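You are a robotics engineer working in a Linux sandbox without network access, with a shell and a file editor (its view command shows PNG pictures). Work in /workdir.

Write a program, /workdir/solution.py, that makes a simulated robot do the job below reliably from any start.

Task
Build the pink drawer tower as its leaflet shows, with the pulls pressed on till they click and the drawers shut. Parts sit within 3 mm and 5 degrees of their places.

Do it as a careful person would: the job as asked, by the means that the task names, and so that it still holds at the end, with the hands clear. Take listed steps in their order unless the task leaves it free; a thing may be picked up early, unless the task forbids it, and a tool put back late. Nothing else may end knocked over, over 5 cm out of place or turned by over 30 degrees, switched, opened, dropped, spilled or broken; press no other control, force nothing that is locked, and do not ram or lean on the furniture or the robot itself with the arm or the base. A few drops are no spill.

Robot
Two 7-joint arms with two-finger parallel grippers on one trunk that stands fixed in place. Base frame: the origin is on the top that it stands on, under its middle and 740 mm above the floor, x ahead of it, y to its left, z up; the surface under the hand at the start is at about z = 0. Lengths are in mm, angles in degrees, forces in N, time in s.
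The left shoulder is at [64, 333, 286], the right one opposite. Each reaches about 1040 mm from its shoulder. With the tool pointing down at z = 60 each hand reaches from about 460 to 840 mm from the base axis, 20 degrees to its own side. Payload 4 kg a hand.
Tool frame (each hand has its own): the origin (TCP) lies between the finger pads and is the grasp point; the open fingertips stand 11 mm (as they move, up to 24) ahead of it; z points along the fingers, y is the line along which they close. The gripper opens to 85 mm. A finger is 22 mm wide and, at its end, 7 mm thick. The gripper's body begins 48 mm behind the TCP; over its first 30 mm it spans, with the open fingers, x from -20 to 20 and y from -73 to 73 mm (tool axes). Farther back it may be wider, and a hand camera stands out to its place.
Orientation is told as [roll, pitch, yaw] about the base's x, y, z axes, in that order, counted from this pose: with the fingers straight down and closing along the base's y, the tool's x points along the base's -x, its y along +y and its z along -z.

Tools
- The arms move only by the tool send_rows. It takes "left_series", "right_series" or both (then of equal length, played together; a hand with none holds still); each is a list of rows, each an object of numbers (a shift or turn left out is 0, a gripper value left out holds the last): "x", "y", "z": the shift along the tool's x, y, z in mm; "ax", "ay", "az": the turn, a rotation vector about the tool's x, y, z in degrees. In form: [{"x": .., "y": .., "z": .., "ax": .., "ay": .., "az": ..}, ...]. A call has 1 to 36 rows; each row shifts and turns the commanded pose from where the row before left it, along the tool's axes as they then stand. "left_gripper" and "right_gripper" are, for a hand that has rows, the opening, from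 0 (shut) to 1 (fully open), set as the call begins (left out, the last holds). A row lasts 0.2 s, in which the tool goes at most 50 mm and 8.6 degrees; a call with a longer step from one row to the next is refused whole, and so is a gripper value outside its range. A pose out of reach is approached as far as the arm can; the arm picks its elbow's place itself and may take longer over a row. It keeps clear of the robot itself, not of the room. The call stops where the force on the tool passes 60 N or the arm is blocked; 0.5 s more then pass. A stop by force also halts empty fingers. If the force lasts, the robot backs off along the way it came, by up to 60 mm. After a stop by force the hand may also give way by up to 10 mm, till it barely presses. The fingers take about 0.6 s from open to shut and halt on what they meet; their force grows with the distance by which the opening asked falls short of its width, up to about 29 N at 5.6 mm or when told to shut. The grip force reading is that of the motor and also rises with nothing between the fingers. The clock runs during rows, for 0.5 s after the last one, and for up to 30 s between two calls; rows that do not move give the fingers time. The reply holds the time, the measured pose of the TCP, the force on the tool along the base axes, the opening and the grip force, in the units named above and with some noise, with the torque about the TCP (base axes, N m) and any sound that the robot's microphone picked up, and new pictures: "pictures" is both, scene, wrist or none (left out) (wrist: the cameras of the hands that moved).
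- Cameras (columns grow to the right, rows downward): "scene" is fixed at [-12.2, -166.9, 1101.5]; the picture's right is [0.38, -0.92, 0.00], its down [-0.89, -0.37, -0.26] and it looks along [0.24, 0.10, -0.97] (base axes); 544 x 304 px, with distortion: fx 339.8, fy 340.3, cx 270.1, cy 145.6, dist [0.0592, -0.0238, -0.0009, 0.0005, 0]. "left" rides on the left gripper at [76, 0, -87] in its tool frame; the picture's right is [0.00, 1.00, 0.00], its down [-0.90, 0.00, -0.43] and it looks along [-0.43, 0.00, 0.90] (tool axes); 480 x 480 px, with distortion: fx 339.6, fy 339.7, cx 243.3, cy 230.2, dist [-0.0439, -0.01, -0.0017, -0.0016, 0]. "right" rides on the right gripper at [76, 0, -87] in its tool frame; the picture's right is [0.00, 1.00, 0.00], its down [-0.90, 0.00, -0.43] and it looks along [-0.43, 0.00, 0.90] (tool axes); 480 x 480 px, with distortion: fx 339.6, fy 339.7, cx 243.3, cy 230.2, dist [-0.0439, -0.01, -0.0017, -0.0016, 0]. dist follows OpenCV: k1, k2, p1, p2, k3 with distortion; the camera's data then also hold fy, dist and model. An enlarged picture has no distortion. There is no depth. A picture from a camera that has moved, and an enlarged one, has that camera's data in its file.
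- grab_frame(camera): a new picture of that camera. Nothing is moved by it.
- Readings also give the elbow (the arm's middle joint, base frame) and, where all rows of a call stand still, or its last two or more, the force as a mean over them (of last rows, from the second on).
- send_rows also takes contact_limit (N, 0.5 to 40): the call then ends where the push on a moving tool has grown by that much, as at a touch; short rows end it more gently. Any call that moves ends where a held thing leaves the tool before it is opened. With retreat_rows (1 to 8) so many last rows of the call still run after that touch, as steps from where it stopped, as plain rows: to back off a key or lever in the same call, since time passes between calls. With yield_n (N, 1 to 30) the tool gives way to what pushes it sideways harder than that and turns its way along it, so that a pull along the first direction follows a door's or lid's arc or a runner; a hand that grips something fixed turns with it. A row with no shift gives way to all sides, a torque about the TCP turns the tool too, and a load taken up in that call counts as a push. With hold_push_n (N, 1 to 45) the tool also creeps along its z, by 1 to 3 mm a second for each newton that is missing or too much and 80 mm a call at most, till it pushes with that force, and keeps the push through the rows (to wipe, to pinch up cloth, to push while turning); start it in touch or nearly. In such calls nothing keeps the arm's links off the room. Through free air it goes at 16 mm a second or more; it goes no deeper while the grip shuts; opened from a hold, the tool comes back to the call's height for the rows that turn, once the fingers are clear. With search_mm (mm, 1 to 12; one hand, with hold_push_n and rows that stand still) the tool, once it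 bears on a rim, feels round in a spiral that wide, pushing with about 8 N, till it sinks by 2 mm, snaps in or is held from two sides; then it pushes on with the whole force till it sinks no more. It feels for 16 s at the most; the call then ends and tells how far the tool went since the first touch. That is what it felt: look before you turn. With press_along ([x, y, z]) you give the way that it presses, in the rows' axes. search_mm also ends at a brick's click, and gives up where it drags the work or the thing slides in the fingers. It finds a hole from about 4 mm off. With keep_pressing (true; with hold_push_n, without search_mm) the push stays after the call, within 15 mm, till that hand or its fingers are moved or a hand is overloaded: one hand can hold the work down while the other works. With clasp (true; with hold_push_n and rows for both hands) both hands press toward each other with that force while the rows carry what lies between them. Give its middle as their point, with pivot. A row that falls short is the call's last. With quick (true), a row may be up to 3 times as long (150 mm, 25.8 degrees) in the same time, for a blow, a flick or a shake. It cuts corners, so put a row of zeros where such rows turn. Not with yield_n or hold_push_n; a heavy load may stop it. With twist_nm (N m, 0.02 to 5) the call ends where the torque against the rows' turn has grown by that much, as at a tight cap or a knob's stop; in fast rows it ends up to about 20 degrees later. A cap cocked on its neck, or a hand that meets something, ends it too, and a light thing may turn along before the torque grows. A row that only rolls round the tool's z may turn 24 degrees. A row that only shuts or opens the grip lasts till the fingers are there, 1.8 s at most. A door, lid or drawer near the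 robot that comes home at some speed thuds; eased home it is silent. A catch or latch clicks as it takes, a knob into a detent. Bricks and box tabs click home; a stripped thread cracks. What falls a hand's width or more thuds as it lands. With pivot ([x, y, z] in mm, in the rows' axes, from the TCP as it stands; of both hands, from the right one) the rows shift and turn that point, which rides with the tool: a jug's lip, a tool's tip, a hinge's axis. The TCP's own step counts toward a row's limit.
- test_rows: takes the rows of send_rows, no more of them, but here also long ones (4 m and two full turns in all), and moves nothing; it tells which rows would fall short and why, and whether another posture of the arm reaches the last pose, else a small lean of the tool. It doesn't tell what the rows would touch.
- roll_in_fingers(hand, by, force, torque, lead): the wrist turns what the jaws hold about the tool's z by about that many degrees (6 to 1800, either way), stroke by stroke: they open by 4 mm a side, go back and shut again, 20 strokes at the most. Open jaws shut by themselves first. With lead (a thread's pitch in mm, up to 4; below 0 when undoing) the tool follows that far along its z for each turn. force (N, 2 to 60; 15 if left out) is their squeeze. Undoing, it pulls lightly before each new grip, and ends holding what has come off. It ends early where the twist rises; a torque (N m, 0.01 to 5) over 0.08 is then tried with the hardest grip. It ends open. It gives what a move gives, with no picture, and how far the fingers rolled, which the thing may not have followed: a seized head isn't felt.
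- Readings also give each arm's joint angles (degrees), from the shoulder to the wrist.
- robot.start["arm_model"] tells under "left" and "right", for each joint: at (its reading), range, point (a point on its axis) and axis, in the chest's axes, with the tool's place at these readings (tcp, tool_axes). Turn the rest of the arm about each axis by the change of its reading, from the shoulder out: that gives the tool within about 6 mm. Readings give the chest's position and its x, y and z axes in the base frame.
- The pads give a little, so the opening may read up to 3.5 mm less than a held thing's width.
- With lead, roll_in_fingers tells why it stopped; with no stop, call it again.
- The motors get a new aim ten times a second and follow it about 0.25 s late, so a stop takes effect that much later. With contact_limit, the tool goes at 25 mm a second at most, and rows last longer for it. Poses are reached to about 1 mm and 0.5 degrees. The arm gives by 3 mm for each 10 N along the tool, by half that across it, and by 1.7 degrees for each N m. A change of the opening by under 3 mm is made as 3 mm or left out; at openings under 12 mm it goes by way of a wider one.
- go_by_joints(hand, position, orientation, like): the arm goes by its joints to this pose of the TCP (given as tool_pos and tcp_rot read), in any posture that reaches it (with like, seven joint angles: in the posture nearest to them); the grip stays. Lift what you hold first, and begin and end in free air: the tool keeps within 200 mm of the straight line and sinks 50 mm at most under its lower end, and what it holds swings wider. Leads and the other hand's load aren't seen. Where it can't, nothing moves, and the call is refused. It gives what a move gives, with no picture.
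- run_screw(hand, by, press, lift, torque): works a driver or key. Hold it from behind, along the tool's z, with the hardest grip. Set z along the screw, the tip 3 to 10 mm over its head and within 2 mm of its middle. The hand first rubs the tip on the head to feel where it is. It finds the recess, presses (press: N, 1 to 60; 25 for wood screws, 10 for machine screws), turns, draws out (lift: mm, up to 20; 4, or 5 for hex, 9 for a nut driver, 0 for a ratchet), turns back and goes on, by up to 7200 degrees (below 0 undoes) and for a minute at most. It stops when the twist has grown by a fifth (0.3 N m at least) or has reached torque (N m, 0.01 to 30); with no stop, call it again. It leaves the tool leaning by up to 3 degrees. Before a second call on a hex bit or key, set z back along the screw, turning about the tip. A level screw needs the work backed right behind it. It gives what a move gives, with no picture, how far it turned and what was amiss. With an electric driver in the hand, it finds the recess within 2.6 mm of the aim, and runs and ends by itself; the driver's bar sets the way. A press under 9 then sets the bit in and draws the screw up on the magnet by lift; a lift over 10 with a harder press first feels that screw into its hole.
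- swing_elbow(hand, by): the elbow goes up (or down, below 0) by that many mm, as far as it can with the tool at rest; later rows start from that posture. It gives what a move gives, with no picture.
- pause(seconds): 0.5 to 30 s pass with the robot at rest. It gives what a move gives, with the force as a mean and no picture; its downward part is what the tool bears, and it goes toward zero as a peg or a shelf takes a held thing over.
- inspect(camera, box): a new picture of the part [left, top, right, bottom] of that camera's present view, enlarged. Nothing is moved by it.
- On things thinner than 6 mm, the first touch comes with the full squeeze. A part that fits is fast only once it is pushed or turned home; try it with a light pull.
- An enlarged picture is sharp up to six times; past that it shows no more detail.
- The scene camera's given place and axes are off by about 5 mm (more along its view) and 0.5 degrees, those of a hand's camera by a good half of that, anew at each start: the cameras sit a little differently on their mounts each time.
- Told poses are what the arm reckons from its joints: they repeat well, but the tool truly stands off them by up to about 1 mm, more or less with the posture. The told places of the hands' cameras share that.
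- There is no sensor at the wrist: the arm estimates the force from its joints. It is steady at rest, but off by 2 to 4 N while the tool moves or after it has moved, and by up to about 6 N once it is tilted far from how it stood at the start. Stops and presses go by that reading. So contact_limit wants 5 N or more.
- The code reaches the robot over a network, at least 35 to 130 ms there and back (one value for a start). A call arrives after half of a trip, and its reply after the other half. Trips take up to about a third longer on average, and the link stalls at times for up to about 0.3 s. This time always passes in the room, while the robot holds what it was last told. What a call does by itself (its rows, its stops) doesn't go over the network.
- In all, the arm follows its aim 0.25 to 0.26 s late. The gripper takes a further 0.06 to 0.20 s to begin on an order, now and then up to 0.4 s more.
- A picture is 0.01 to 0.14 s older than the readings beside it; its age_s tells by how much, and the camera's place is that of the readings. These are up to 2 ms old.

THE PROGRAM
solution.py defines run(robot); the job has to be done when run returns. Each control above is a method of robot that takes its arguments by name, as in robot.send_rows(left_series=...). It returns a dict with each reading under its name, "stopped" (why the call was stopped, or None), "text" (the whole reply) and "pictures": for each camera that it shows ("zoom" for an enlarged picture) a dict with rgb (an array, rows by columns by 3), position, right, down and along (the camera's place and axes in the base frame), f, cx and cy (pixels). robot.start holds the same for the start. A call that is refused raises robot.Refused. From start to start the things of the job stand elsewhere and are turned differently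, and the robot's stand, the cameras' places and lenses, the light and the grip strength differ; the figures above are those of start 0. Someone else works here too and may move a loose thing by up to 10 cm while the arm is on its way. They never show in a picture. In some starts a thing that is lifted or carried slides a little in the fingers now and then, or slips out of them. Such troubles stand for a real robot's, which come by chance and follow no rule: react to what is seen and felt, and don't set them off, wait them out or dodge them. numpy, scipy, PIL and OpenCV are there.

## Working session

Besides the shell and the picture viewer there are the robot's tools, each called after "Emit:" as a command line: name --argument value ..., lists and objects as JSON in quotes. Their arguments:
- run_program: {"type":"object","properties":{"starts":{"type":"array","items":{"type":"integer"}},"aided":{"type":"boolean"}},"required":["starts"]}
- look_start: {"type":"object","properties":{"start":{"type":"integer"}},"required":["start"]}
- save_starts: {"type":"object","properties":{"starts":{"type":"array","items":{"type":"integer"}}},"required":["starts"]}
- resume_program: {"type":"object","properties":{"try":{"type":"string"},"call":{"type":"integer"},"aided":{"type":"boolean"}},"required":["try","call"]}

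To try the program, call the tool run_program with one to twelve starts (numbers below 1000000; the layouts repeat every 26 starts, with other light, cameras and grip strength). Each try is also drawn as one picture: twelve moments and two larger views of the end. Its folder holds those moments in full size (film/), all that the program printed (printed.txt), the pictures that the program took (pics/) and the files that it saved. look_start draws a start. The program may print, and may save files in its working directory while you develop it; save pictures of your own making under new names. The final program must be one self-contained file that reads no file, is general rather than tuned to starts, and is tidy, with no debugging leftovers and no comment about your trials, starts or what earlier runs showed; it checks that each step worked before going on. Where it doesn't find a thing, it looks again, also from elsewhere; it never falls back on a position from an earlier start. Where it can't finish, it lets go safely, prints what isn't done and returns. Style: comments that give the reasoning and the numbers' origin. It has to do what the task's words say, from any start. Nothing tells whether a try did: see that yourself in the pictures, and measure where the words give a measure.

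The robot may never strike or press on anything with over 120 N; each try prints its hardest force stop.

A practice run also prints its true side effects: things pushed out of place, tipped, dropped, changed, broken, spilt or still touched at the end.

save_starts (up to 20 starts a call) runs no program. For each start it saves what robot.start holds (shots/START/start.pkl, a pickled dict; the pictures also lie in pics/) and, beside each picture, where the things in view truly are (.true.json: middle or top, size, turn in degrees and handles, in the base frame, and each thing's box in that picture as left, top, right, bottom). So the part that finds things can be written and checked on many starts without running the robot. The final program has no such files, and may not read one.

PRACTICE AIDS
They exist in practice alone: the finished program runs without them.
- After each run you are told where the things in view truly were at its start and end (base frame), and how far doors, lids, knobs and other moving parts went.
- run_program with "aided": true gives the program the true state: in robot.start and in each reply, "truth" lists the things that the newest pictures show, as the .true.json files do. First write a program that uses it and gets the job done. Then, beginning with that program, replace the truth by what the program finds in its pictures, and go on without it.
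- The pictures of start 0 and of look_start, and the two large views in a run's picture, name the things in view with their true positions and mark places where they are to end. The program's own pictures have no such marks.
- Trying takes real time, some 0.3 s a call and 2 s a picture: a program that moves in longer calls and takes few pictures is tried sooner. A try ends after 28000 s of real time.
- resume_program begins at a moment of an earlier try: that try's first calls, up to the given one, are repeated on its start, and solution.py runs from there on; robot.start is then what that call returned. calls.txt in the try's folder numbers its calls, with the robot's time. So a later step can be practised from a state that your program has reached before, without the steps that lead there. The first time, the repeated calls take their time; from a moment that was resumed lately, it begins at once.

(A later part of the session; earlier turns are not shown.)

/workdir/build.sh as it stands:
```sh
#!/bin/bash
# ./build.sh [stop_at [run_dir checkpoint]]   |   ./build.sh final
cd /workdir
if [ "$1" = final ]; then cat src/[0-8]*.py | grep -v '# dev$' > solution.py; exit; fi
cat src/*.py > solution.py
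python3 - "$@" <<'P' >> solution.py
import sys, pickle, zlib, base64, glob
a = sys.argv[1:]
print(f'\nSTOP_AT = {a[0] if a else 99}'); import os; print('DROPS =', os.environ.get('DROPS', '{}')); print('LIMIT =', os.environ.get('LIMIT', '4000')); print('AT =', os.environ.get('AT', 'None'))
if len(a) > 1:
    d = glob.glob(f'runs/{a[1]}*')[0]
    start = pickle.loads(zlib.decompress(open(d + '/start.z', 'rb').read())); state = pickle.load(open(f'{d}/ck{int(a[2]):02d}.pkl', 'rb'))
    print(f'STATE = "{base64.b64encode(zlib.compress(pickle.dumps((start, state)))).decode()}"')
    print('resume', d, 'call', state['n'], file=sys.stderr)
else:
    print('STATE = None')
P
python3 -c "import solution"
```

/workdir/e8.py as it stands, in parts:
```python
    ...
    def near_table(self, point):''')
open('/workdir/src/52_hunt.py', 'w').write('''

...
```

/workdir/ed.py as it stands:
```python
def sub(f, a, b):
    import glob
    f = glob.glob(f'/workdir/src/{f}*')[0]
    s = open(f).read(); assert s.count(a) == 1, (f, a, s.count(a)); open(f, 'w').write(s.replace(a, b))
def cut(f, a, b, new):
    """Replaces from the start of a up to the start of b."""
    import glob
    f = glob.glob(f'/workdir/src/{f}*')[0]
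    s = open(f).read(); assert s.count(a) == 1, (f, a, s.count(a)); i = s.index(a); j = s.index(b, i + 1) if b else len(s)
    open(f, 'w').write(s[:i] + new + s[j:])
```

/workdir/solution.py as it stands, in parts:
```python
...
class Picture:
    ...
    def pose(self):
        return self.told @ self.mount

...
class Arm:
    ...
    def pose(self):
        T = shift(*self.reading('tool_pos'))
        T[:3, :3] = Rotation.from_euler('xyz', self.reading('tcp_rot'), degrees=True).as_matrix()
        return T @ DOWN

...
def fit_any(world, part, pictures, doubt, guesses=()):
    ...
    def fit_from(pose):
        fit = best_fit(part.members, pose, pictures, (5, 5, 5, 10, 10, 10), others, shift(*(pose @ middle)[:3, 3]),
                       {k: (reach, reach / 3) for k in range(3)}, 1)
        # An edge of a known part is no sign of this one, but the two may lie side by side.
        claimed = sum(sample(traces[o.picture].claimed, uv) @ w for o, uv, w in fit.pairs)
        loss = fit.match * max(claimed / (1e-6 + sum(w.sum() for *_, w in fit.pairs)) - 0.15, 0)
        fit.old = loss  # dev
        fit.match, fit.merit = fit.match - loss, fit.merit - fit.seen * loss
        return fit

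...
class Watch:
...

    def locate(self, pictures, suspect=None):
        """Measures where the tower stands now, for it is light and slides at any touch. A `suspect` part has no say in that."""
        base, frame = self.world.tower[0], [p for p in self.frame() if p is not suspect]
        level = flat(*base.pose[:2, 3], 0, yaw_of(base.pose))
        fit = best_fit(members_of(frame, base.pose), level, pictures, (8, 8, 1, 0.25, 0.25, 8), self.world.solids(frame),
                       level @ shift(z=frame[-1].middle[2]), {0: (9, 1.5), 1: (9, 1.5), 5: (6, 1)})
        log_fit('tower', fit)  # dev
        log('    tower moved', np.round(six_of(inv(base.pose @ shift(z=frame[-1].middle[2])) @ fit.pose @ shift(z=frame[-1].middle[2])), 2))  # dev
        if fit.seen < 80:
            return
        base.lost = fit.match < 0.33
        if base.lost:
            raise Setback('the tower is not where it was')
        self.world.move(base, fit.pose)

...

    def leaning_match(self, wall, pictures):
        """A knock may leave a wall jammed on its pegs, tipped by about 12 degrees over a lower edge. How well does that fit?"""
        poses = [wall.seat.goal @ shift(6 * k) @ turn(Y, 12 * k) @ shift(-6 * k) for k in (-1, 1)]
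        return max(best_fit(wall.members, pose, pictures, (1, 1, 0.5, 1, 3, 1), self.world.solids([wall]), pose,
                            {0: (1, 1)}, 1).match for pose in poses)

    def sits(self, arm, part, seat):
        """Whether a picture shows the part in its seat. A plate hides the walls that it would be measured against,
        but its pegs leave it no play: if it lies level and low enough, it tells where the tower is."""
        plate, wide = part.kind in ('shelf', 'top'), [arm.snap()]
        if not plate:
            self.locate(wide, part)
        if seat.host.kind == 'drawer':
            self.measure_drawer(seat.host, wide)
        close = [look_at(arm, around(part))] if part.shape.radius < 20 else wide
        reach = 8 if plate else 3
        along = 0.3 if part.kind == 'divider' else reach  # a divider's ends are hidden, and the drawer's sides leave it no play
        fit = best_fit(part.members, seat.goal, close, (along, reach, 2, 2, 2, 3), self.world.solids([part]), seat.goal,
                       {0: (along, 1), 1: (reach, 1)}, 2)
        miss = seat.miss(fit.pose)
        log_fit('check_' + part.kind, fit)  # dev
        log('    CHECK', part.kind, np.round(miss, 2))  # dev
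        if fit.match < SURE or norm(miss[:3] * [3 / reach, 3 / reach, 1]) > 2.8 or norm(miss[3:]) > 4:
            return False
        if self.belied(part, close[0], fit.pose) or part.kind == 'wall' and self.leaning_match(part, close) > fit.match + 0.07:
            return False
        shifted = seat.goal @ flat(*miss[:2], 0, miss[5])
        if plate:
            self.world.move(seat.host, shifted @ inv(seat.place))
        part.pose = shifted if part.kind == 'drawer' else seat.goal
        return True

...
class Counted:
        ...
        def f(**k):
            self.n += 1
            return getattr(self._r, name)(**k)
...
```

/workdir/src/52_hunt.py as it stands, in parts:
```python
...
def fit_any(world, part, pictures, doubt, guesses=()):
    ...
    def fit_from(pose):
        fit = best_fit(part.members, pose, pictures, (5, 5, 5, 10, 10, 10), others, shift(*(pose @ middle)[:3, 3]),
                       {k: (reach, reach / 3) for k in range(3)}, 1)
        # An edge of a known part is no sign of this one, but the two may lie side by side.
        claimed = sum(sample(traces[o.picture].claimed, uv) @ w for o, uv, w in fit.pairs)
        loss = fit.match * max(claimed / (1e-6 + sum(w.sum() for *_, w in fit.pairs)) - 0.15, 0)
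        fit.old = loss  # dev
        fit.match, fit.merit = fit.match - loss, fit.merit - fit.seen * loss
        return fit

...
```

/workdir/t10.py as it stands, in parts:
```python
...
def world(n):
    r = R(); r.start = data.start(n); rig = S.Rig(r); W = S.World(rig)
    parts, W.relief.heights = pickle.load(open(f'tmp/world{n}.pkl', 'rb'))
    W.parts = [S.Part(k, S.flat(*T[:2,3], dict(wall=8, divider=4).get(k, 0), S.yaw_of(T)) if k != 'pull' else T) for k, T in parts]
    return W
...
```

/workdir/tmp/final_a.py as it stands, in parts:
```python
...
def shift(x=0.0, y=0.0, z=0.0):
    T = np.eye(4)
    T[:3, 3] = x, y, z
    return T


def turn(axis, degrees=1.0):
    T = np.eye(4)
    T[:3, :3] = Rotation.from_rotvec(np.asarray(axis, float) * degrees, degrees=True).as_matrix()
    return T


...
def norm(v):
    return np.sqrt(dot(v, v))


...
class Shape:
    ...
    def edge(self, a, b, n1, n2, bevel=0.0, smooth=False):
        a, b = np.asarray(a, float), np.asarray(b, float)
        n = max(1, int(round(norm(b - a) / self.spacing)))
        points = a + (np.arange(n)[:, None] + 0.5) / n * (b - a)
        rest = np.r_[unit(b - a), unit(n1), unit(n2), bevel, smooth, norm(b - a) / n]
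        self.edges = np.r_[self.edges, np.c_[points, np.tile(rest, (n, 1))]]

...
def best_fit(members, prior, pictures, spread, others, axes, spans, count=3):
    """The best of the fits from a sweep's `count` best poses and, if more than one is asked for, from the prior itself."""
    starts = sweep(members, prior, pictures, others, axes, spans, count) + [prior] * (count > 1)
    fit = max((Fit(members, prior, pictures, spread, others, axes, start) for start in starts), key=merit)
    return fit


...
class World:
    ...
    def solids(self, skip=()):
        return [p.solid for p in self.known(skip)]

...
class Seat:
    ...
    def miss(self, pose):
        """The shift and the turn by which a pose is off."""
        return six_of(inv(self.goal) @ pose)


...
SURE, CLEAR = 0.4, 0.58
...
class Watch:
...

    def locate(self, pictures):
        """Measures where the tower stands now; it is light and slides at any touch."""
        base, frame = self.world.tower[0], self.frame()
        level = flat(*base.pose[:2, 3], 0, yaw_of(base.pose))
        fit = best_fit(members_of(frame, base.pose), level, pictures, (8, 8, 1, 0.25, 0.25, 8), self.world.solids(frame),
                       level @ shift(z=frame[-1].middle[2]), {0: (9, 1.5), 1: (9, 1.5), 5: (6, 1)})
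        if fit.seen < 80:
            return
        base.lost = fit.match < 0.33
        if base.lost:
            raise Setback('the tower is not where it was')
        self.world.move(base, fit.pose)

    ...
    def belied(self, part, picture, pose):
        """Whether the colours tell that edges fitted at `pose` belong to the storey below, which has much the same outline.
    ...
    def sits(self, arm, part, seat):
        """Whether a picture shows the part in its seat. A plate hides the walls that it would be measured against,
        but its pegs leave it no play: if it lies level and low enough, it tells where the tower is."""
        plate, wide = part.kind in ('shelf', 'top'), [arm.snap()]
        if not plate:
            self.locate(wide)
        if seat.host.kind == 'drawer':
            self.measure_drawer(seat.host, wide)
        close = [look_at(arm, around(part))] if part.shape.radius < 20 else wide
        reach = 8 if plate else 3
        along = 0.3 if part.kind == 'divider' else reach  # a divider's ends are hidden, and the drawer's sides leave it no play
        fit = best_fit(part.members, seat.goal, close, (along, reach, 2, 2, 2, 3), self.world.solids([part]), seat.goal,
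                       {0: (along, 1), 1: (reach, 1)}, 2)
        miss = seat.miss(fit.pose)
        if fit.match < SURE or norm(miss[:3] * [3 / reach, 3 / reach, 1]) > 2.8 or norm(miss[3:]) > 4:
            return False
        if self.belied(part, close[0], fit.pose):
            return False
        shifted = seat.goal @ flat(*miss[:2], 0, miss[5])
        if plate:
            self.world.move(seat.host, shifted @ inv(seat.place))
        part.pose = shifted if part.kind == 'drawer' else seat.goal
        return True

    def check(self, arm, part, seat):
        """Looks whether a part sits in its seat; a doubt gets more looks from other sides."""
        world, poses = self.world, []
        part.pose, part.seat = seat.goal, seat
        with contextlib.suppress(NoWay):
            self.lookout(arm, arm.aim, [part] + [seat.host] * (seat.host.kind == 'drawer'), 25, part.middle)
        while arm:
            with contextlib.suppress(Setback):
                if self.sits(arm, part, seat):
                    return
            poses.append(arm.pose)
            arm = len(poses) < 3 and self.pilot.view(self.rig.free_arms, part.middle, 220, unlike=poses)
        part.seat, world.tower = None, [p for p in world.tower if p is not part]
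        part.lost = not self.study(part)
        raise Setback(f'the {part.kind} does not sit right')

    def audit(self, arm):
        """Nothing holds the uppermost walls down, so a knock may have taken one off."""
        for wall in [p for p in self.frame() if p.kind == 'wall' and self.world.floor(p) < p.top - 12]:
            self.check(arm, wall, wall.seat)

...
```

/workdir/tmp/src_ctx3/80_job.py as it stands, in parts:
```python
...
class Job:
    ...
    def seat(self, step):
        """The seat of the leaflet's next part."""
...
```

```bash
cd /workdir && PYTHONPATH=/workdir python3 - <<'E'
from ed import *
sub('66', '''    def locate(self, pictures, suspect=None):
        """Measures where the tower stands now, for it is light and slides at any touch. A `suspect` part has no say in that."""
        base, frame = self.world.tower[0], [p for p in self.frame() if p is not suspect]
''', '''    def locate(self, pictures):
        """Measures where the tower stands now; it is light and slides at any touch."""
        base, frame = self.world.tower[0], self.frame()
''')
sub('66', "            self.locate(wide, part)\n", "            self.locate(wide)\n")
cut('66', "    def leaning_match(self", "        plate, wide = ", '''    def leans(self, wall, pictures, upright):
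        """A knock may leave a wall jammed on its pegs, tipped by about 12 degrees over a lower edge.
        Returns whether that fits the pictures clearly better than the fit `upright` does."""
        others = self.world.solids([wall])
        poses = [wall.seat.goal @ shift(6 * k) @ turn(Y, 12 * k) @ shift(-6 * k) for k in (-1, 1)]
        fits = [best_fit(wall.members, pose, pictures, (1, 1, 0.5, 1, 3, 1), others, pose, {0: (1, 1)}, 1) for pose in poses]
        fit = max(fits, key=lambda f: f.match)
        if fit.match < max(upright.match, SURE) + 0.07:
            return False
        wall.pose = fit.pose
        return True

    def sits(self, arm, part, seat):
        """Whether a picture shows the part in its seat; None if it leaves a doubt.
        A plate hides the walls that it would be measured against, but its pegs leave it no play:
        if it lies level and low enough, it tells where the tower is."""
''')
cut('66', "        if fit.match < SURE or norm(miss[:3] * [3 / reach", "        shifted = seat.goal", '''        if part.kind == 'wall' and self.leans(part, close, fit):
            return False
        if fit.match < SURE or norm(miss[:3] * [3 / reach, 3 / reach, 1]) > 2.8 or norm(miss[3:]) > 4:
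            return None
        if self.belied(part, close[0], fit.pose):
            return None
''')
sub('66', "        world, poses = self.world, []\n        part.pose, part.seat = seat.goal, seat", "        world, poses, verdict = self.world, [], None\n        part.pose, part.seat = seat.goal, seat")
sub('66', '''                if self.sits(arm, part, seat):
                    return
            poses.append(arm.pose)
            arm = len(poses) < 3 and''', '''                verdict = self.sits(arm, part, seat)
            if verdict:
                return
            poses.append(arm.pose)
            arm = verdict is None and len(poses) < 3 and''')
sub('66', "so a knock may have taken one off.", "so a knock may have tipped one or taken it off.")
s = open('src/52_hunt.py').read()
s = s.replace("        fit.old = loss  # dev\n", "")
open('src/52_hunt.py', 'w').write(s)
E
grep -n "\.old" src/*.py; ./build.sh final && python3 -c "import solution" && diff tmp/final_a.py solution.py | tail -130; awk 'length>130' solution.py | wc -l
```

```text
src/66_track.py:94:            log('    NOTE any', round(fit.merit), round(odd.merit), np.round(odd.pose[2], 2), round(odd.old, 2))  # dev
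src/66_track.py:149:                log('    NOTE stray', round(fit.match, 2), round(fit.old, 2), np.round(six_of(fit.pose)))  # dev
350d349
< 
706,707c705
<     fit = max((Fit(members, prior, pictures, spread, others, axes, start) for start in starts), key=merit)
<     return fit
---
>     return max((Fit(members, prior, pictures, spread, others, axes, start) for start in starts), key=merit)
1077c1075
< HALFWAYS = dict(wall=[(Y, 90), (Y, -90)], drawer=[(X, -90)], pull=[(X, 0), (X, 90)], cup=[(X, 90)])
---
> HALFWAYS = dict(wall=[(Y, 90), (Y, -90)], drawer=[(X, -90)], pull=[(X, 0), (X, 90)], cup=[(X, 90)], shelf=[(X, -90)])
1079c1077
< # All ways in which a part may lie after a fall.
---
> # All ways in which a part may lie after a fall. Upside down, a shelf is propped up by its stop: 9 mm in 109 are 4.7 degrees.
1081c1079,1080
<              drawer=[(Y, 90), (Y, -90), (X, -90), (X, 180)], pull=[(X, 180), (Y, 90), (Y, -90), (X, 90)])
---
>              drawer=[(Y, 90), (Y, -90), (X, -90), (X, 180)], pull=[(X, 180), (Y, 90), (Y, -90), (X, 90)],
>              shelf=[(X, 175.3), (X, -90)], top=[(X, 180)])
1571a1571
>     favour = 0.07 if part.kind == 'shelf' else 0.15  # a shelf's stop tells plainly which side is up
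1589c1589
<         return fit.merit + abs(fit.merit) * (0.15 * fit.pose[2, 2] - 0.5 * gap(fit.pose)[0] - 6 * bare)
---
>         return fit.merit + abs(fit.merit) * (favour * fit.pose[2, 2] - 0.5 * gap(fit.pose)[0] - 6 * bare)
1707,1708c1707,1711
< def drawn_back(tools):
<     """The tool poses 25 mm back along the way that fingers come to a part: from above, but parallel to their pads."""
---
> def drawn_back(tools, kind, pose):
>     """The tool poses some way back along the way that fingers come to a part: from above, but parallel to their pads.
>     A shelf that stands on its edge has a bar over its window, so there the fingers go lengthwise."""
>     if kind == 'shelf' and abs(pose[2, 2]) < 0.5:
>         return tools @ shift(z=-45)
1718c1721
<     cost, back = np.where(lean_of(tools) < 61, (lean_of(tools) / 35) ** 2, np.inf), drawn_back(tools)
---
>     cost, back = np.where(lean_of(tools) < 61, (lean_of(tools) / 35) ** 2, np.inf), drawn_back(tools, part.kind, pose)
2191,2192c2194
<         fit = max(fits, key=merit)
<         return fit
---
>         return max(fits, key=merit)
2370a2373,2384
>     def leans(self, wall, pictures, upright):
>         """A knock may leave a wall jammed on its pegs, tipped by about 12 degrees over a lower edge.
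>         Returns whether that fits the pictures clearly better than the fit `upright` does."""
>         others = self.world.solids([wall])
>         poses = [wall.seat.goal @ shift(6 * k) @ turn(Y, 12 * k) @ shift(-6 * k) for k in (-1, 1)]
>         fits = [best_fit(wall.members, pose, pictures, (1, 1, 0.5, 1, 3, 1), others, pose, {0: (1, 1)}, 1) for pose in poses]
>         fit = max(fits, key=lambda f: f.match)
>         if fit.match < max(upright.match, SURE) + 0.07:
>             return False
>         wall.pose = fit.pose
>         return True
> 
2372,2373c2386,2388
<         """Whether a picture shows the part in its seat. A plate hides the walls that it would be measured against,
<         but its pegs leave it no play: if it lies level and low enough, it tells where the tower is."""
---
>         """Whether a picture shows the part in its seat; None if it leaves a doubt.
>         A plate hides the walls that it would be measured against, but its pegs leave it no play:
>         if it lies level and low enough, it tells where the tower is."""
2385c2400
<         if fit.match < SURE or norm(miss[:3] * [3 / reach, 3 / reach, 1]) > 2.8 or norm(miss[3:]) > 4:
---
>         if part.kind == 'wall' and self.leans(part, close, fit):
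2386a2402,2403
>         if fit.match < SURE or norm(miss[:3] * [3 / reach, 3 / reach, 1]) > 2.8 or norm(miss[3:]) > 4:
>             return None
2388c2405
<             return False
---
>             return None
2397c2414
<         world, poses = self.world, []
---
>         world, poses, verdict = self.world, [], None
2403,2404c2420,2422
<                 if self.sits(arm, part, seat):
<                     return
---
>                 verdict = self.sits(arm, part, seat)
>             if verdict:
>                 return
2406c2424
<             arm = len(poses) < 3 and self.pilot.view(self.rig.free_arms, part.middle, 220, unlike=poses)
---
>             arm = verdict is None and len(poses) < 3 and self.pilot.view(self.rig.free_arms, part.middle, 220, unlike=poses)
2412c2430
<         """Nothing holds the uppermost walls down, so a knock may have taken one off."""
---
>         """Nothing holds the uppermost walls down, so a knock may have tipped one or taken it off."""
2455c2473
<         near = drawn_back(tool)
---
>         near = drawn_back(tool, part.kind, part.pose)
2480c2498
<         arm.let_go()
---
>         part = arm.let_go()
2482c2500
<         near = drawn_back(arm.aim)
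---
>         near = drawn_back(arm.aim, part.kind, part.pose)
2741,2743c2759
<         if plan.part.kind == 'pull' and 'snap' not in self.rig.heard:
<             hands.press(plan.part, plan.seat)
<         self.watch.check(plan.arm, plan.part, plan.seat)
---
>         self.prove(plan)
2746a2763,2775
> 
>     def prove(self, plan):
>         """Looks whether a part sits. A pull that has not clicked as it went in is pressed first, up to three times."""
>         def unclicked():
>             return plan.part.kind == 'pull' and 'snap' not in self.rig.heard
> 
>         for _ in range(3):
>             if unclicked():
>                 self.hands.press(plan.part, plan.seat)
>             self.watch.check(plan.arm, plan.part, plan.seat)
>             if not unclicked():
>                 return
>         print(f'Not sure: the pull of step {plan.seat.step + 1} sits and has been pressed hard, but no click was heard.')
0
```

```bash
cd /workdir && PYTHONPATH=/workdir python3 - <<'E'
from ed import *
sub('52', "        fit.match, fit.merit = fit.match - loss", "        fit.old = loss  # dev\n        fit.match, fit.merit = fit.match - loss")
sub('66', 'Returns whether that fits the pictures clearly better than the fit `upright` does."""', 'Returns whether that fits the pictures clearly better than the fit `upright` does, and if so, notes that pose."""')
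E
./build.sh final && python3 -c "import solution" && awk 'length>130' solution.py | wc -l; grep -c "# dev" solution.py; cp solution.py tmp/final_b.py; md5sum solution.py
```

```text
0
0
6146d213718d29e206e9ed4f4e0558e5  solution.py
```

Emit:
run_program --starts '[239,240,241,242,243,244]'

```text
start 239: the program ran to its end; ended at 1443 s after 689 calls; force stops 0; side effects: none; picture: runs/047_start239/film.png
truly, at the start (base frame, mm): tower base middle [293.0, -40.0, 9.0], turned 11.0 degrees; side wall middle [271.0, 96.0, 33.0], turned -65.0 degrees; side wall middle [253.0, 133.0, 33.0], turned -65.0 degrees; tower drawer middle [122.0, -140.0, 15.0], turned -81.0 degrees; drawer divider middle [394.0, -319.0, 17.0], turned -83.0 degrees; tower shelf middle [433.0, 80.0, 9.0], turned 174.0 degrees; side wall middle [236.0, 169.0, 33.0], turned -65.0 degrees; side wall middle [219.0, 205.0, 33.0], turned -65.0 degrees; tower drawer middle [219.0, -297.0, 15.0], turned -106.0 degrees; drawer divider middle [438.0, -314.0, 17.0], turned -83.0 degrees; tower shelf middle [487.0, 279.0, 9.0], turned 54.0 degrees; side wall middle [202.0, 241.0, 33.0], turned -65.0 degrees; side wall middle [185.0, 277.0, 33.0], turned -65.0 degrees; tower drawer middle [433.0, -207.0, 15.0], turned -88.0 degrees; drawer divider middle [481.0, -309.0, 17.0], turned -83.0 degrees; tower top middle [464.0, -50.0, 8.0], turned -88.0 degrees
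truly, at the end (base frame, mm): tower base middle [294.0, -39.0, 9.0], turned 11.0 degrees; side wall middle [250.0, -47.0, 34.0], turned -168.0 degrees; side wall middle [338.0, -29.0, 34.0], turned -168.0 degrees; tower drawer middle [295.0, -46.0, 66.0], turned 12.0 degrees; tower shelf middle [294.0, -38.0, 52.0], turned 12.0 degrees; side wall middle [250.0, -47.0, 76.0], turned -168.0 degrees; side wall middle [338.0, -29.0, 76.0], turned -168.0 degrees; tower drawer middle [296.0, -46.0, 108.0], turned 12.0 degrees; tower shelf middle [294.0, -39.0, 94.0], turned 12.0 degrees; side wall middle [250.0, -48.0, 118.0], turned -168.0 degrees; side wall middle [338.0, -30.0, 118.0], turned -168.0 degrees; tower drawer middle [295.0, -45.0, 24.0], turned 12.0 degrees; tower top middle [294.0, -39.0, 135.0], turned 12.0 degrees; brush cup middle [289.0, -17.0, 156.0], turned 66.0 degrees; drawer pull middle [308.0, -104.0, 109.0], turned 12.0 degrees; drawer pull middle [307.0, -104.0, 25.0], turned 11.0 degrees
The tower is built: all parts were seen in their seats, and the drawers are shut.

start 240: the program ran to its end; ended at 1924 s after 848 calls; force stops 0; side effects: none; picture: runs/047_start240/film.png
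truly, at the start (base frame, mm): tower base middle [330.0, -60.0, 9.0], turned -90.0 degrees; side wall middle [200.0, 83.0, 33.0], turned -96.0 degrees; side wall middle [204.0, 123.0, 33.0], turned -96.0 degrees; tower drawer middle [203.0, -201.0, 15.0], turned 60.0 degrees; drawer divider middle [406.0, -319.0, 17.0], turned -83.0 degrees; tower shelf middle [410.0, 94.0, 9.0], turned -85.0 degrees; side wall middle [208.0, 163.0, 33.0], turned -96.0 degrees; side wall middle [212.0, 203.0, 33.0], turned -96.0 degrees; tower drawer middle [171.0, -35.0, 15.0], turned -92.0 degrees; drawer divider middle [450.0, -313.0, 17.0], turned -83.0 degrees; tower shelf middle [432.0, 342.0, 9.0], turned 0.0 degrees; side wall middle [216.0, 243.0, 33.0], turned -96.0 degrees; side wall middle [220.0, 282.0, 33.0], turned -96.0 degrees; tower drawer middle [426.0, -200.0, 15.0], turned -93.0 degrees; drawer divider middle [494.0, -308.0, 17.0], turned -83.0 degrees; tower top middle [466.0, -76.0, 8.0], turned 100.0 degrees
truly, at the end (base frame, mm): tower base middle [331.0, -60.0, 9.0], turned -90.0 degrees; side wall middle [332.0, -15.0, 34.0], turned 90.0 degrees; side wall middle [331.0, -105.0, 34.0], turned 90.0 degrees; tower drawer middle [325.0, -60.0, 66.0], turned -90.0 degrees; tower shelf middle [332.0, -60.0, 52.0], turned -90.0 degrees; side wall middle [332.0, -15.0, 76.0], turned 90.0 degrees; side wall middle [331.0, -105.0, 76.0], turned 89.0 degrees; tower drawer middle [324.0, -60.0, 24.0], turned -90.0 degrees; tower shelf middle [332.0, -60.0, 94.0], turned -91.0 degrees; side wall middle [332.0, -15.0, 118.0], turned 90.0 degrees; side wall middle [331.0, -105.0, 118.0], turned 90.0 degrees; tower drawer middle [324.0, -61.0, 108.0], turned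 -91.0 degrees; tower top middle [331.0, -60.0, 135.0], turned -90.0 degrees; brush cup middle [354.0, -60.0, 156.0], turned 65.0 degrees; drawer pull middle [265.0, -60.0, 109.0], turned -92.0 degrees; drawer pull middle [266.0, -60.0, 67.0], turned -90.0 degrees
Setback: the shelf slipped out of the fingers.
Setback: the divider slipped out of the fingers.
Setback: the right arm was stopped: stopped in row 1 (right hand): the held thing left the tool; the commanded pose is now the measured one.
Setback: the pull slipped out of the fingers.
The tower is built: all parts were seen in their seats, and the drawers are shut.

start 241: the program ran to its end; ended at 1480 s after 702 calls; force stops 0; side effects: none; picture: runs/047_start241/film.png
truly, at the start (base frame, mm): tower base middle [267.0, -50.0, 9.0], turned -20.0 degrees; side wall middle [255.0, 77.0, 33.0], turned -73.0 degrees; side wall middle [243.0, 115.0, 33.0], turned -73.0 degrees; tower drawer middle [239.0, -217.0, 15.0], turned -70.0 degrees; drawer divider middle [411.0, -324.0, 17.0], turned -90.0 degrees; tower shelf middle [442.0, 124.0, 9.0], turned 100.0 degrees; side wall middle [231.0, 153.0, 33.0], turned -73.0 degrees; side wall middle [219.0, 191.0, 33.0], turned -73.0 degrees; tower drawer middle [208.0, -375.0, 15.0], turned 174.0 degrees; drawer divider middle [455.0, -324.0, 17.0], turned -90.0 degrees; tower shelf middle [517.0, 289.0, 9.0], turned 101.0 degrees; side wall middle [207.0, 230.0, 33.0], turned -73.0 degrees; side wall middle [195.0, 268.0, 33.0], turned -73.0 degrees; tower drawer middle [407.0, -191.0, 15.0], turned -106.0 degrees; drawer divider middle [499.0, -324.0, 17.0], turned -90.0 degrees; tower top middle [443.0, -35.0, 8.0], turned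 98.0 degrees
truly, at the end (base frame, mm): tower base middle [267.0, -50.0, 9.0], turned -20.0 degrees; side wall middle [224.0, -35.0, 34.0], turned 160.0 degrees; side wall middle [309.0, -66.0, 34.0], turned 160.0 degrees; tower drawer middle [264.0, -58.0, 24.0], turned -20.0 degrees; tower shelf middle [267.0, -50.0, 52.0], turned -20.0 degrees; side wall middle [224.0, -35.0, 76.0], turned 160.0 degrees; side wall middle [309.0, -66.0, 76.0], turned 160.0 degrees; tower drawer middle [264.0, -57.0, 108.0], turned -20.0 degrees; tower shelf middle [267.0, -50.0, 94.0], turned -20.0 degrees; side wall middle [225.0, -35.0, 118.0], turned 160.0 degrees; side wall middle [309.0, -66.0, 118.0], turned -20.0 degrees; tower drawer middle [263.0, -57.0, 66.0], turned -20.0 degrees; tower top middle [267.0, -51.0, 135.0], turned -20.0 degrees; brush cup middle [274.0, -29.0, 156.0], turned 74.0 degrees; drawer pull middle [244.0, -114.0, 25.0], turned -20.0 degrees; drawer pull middle [244.0, -113.0, 109.0], turned -20.0 degrees
Setback: the drawer lies otherwise than planned for.
The tower is built: all parts were seen in their seats, and the drawers are shut.

start 242: the program ran to its end; ended at 1737 s after 773 calls; force stops 0; side effects: none; picture: runs/047_start242/film.png
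truly, at the start (base frame, mm): tower base middle [302.0, -73.0, 9.0], turned -180.0 degrees; side wall middle [234.0, 31.0, 33.0], turned -102.0 degrees; side wall middle [242.0, 70.0, 33.0], turned -102.0 degrees; tower drawer middle [281.0, -190.0, 15.0], turned -86.0 degrees; drawer divider middle [411.0, -324.0, 17.0], turned -90.0 degrees; tower shelf middle [452.0, 129.0, 9.0], turned -64.0 degrees; side wall middle [251.0, 109.0, 33.0], turned -102.0 degrees; side wall middle [259.0, 148.0, 33.0], turned -102.0 degrees; tower drawer middle [85.0, -197.0, 15.0], turned -158.0 degrees; drawer divider middle [455.0, -324.0, 17.0], turned -90.0 degrees; tower shelf middle [554.0, 314.0, 9.0], turned -24.0 degrees; side wall middle [268.0, 187.0, 33.0], turned -102.0 degrees; side wall middle [277.0, 226.0, 33.0], turned -102.0 degrees; tower drawer middle [446.0, -170.0, 15.0], turned -82.0 degrees; drawer divider middle [499.0, -324.0, 17.0], turned -90.0 degrees; tower top middle [431.0, -54.0, 8.0], turned -86.0 degrees
truly, at the end (base frame, mm): tower base middle [302.0, -73.0, 9.0], turned 180.0 degrees; side wall middle [347.0, -74.0, 34.0], turned 0.0 degrees; side wall middle [257.0, -73.0, 34.0], turned 0.0 degrees; tower drawer middle [302.0, -66.0, 24.0], turned 180.0 degrees; tower shelf middle [302.0, -74.0, 52.0], turned 180.0 degrees; side wall middle [347.0, -74.0, 76.0], turned 0.0 degrees; side wall middle [257.0, -73.0, 76.0], turned 0.0 degrees; tower drawer middle [301.0, -66.0, 108.0], turned 180.0 degrees; tower shelf middle [302.0, -73.0, 94.0], turned 180.0 degrees; side wall middle [347.0, -73.0, 118.0], turned 0.0 degrees; side wall middle [257.0, -73.0, 118.0], turned 0.0 degrees; tower drawer middle [303.0, -67.0, 66.0], turned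 179.0 degrees; tower top middle [302.0, -73.0, 135.0], turned 180.0 degrees; brush cup middle [302.0, -96.0, 156.0], turned -114.0 degrees; drawer pull middle [303.0, -7.0, 25.0], turned 180.0 degrees; drawer pull middle [303.0, -7.0, 67.0], turned 180.0 degrees
Setback: the shelf slipped out of the fingers.
Setback: the top slipped out of the fingers.
Setback: the cup slipped out of the fingers.
The tower is built: all parts were seen in their seats, and the drawers are shut.

start 243: the program ran to its end; ended at 2017 s after 829 calls; force stops 0; side effects: none; picture: runs/047_start243/film.png
truly, at the start (base frame, mm): tower base middle [252.0, -47.0, 9.0], turned -145.0 degrees; side wall middle [226.0, 83.0, 33.0], turned -104.0 degrees; side wall middle [236.0, 122.0, 33.0], turned -104.0 degrees; tower drawer middle [207.0, -189.0, 15.0], turned 88.0 degrees; drawer divider middle [411.0, -309.0, 17.0], turned -102.0 degrees; tower shelf middle [433.0, 99.0, 9.0], turned -96.0 degrees; side wall middle [246.0, 161.0, 33.0], turned -104.0 degrees; side wall middle [256.0, 199.0, 33.0], turned -104.0 degrees; tower drawer middle [271.0, -309.0, 15.0], turned -112.0 degrees; drawer divider middle [454.0, -318.0, 17.0], turned -102.0 degrees; tower shelf middle [488.0, 288.0, 9.0], turned -26.0 degrees; side wall middle [265.0, 238.0, 33.0], turned -104.0 degrees; side wall middle [275.0, 277.0, 33.0], turned -104.0 degrees; tower drawer middle [467.0, -186.0, 15.0], turned -88.0 degrees; drawer divider middle [497.0, -327.0, 17.0], turned -102.0 degrees; tower top middle [422.0, -44.0, 8.0], turned 71.0 degrees
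truly, at the end (base frame, mm): side wall middle [216.0, -76.0, 34.0], turned 34.0 degrees; side wall middle [216.0, -76.0, 76.0], turned -146.0 degrees; tower drawer middle [250.0, -44.0, 108.0], turned -146.0 degrees; side wall middle [291.0, -25.0, 118.0], turned 35.0 degrees; side wall middle [216.0, -76.0, 118.0], turned -145.0 degrees; tower top middle [253.0, -50.0, 135.0], turned -145.0 degrees; brush cup middle [267.0, -68.0, 156.0], turned -118.0 degrees; drawer pull middle [216.0, 5.0, 109.0], turned -146.0 degrees
Setback: the pull slipped out of the fingers.
Setback: the pull slipped out of the fingers.
Setback: the cup slipped out of the fingers.
Setback: the cup lies otherwise than planned for.
Setback: the cup lies otherwise than planned for.
Setback: the cup lies otherwise than planned for.
Setback: the cup lies otherwise than planned for.
Setback: the cup slipped out of the fingers.
Setback: the cup lies otherwise than planned for.
Setback: the cup lies otherwise than planned for.
The tower is built: all parts were seen in their seats, and the drawers are shut.

start 244: the program ran to its end; ended at 1640 s after 741 calls; force stops 0; side effects: none; picture: runs/047_start244/film.png
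truly, at the start (base frame, mm): tower base middle [284.0, -25.0, 9.0], turned -83.0 degrees; side wall middle [288.0, 83.0, 33.0], turned -87.0 degrees; side wall middle [286.0, 123.0, 33.0], turned -87.0 degrees; tower drawer middle [209.0, -162.0, 15.0], turned -108.0 degrees; drawer divider middle [409.0, -327.0, 17.0], turned -90.0 degrees; tower shelf middle [453.0, 87.0, 9.0], turned -106.0 degrees; side wall middle [284.0, 163.0, 33.0], turned -87.0 degrees; side wall middle [282.0, 203.0, 33.0], turned -87.0 degrees; tower drawer middle [196.0, -284.0, 15.0], turned -91.0 degrees; drawer divider middle [453.0, -328.0, 17.0], turned -90.0 degrees; tower shelf middle [466.0, 252.0, 9.0], turned -159.0 degrees; side wall middle [280.0, 243.0, 33.0], turned -87.0 degrees; side wall middle [277.0, 283.0, 33.0], turned -87.0 degrees; tower drawer middle [430.0, -193.0, 15.0], turned -72.0 degrees; drawer divider middle [497.0, -328.0, 17.0], turned -90.0 degrees; tower top middle [456.0, -60.0, 8.0], turned -92.0 degrees
truly, at the end (base frame, mm): tower base middle [284.0, -25.0, 9.0], turned -83.0 degrees; side wall middle [280.0, 19.0, 34.0], turned 97.0 degrees; side wall middle [290.0, -70.0, 34.0], turned 97.0 degrees; tower drawer middle [277.0, -27.0, 24.0], turned -84.0 degrees; tower shelf middle [285.0, -25.0, 52.0], turned -83.0 degrees; side wall middle [280.0, 19.0, 76.0], turned 97.0 degrees; side wall middle [290.0, -70.0, 76.0], turned 97.0 degrees; tower drawer middle [278.0, -25.0, 66.0], turned -83.0 degrees; tower shelf middle [285.0, -25.0, 94.0], turned -83.0 degrees; side wall middle [280.0, 20.0, 118.0], turned 97.0 degrees; side wall middle [291.0, -70.0, 118.0], turned 97.0 degrees; tower drawer middle [278.0, -25.0, 108.0], turned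 -83.0 degrees; tower top middle [285.0, -25.0, 135.0], turned -83.0 degrees; brush cup middle [308.0, -23.0, 156.0], turned -150.0 degrees; drawer pull middle [218.0, -33.0, 25.0], turned -84.0 degrees; drawer pull middle [219.0, -32.0, 109.0], turned -84.0 degrees
The tower is built: all parts were seen in their seats, and the drawers are shut.
```

```bash
cd /workdir; md5sum solution.py tmp/final_b.py; wc solution.py; ls runs | tail -8
```

```text
6146d213718d29e206e9ed4f4e0558e5  solution.py
6146d213718d29e206e9ed4f4e0558e5  tmp/final_b.py
  2859  19293 148681 solution.py
045_start238
046_start233
047_start239
047_start240
047_start241
047_start242
047_start243
047_start244
```

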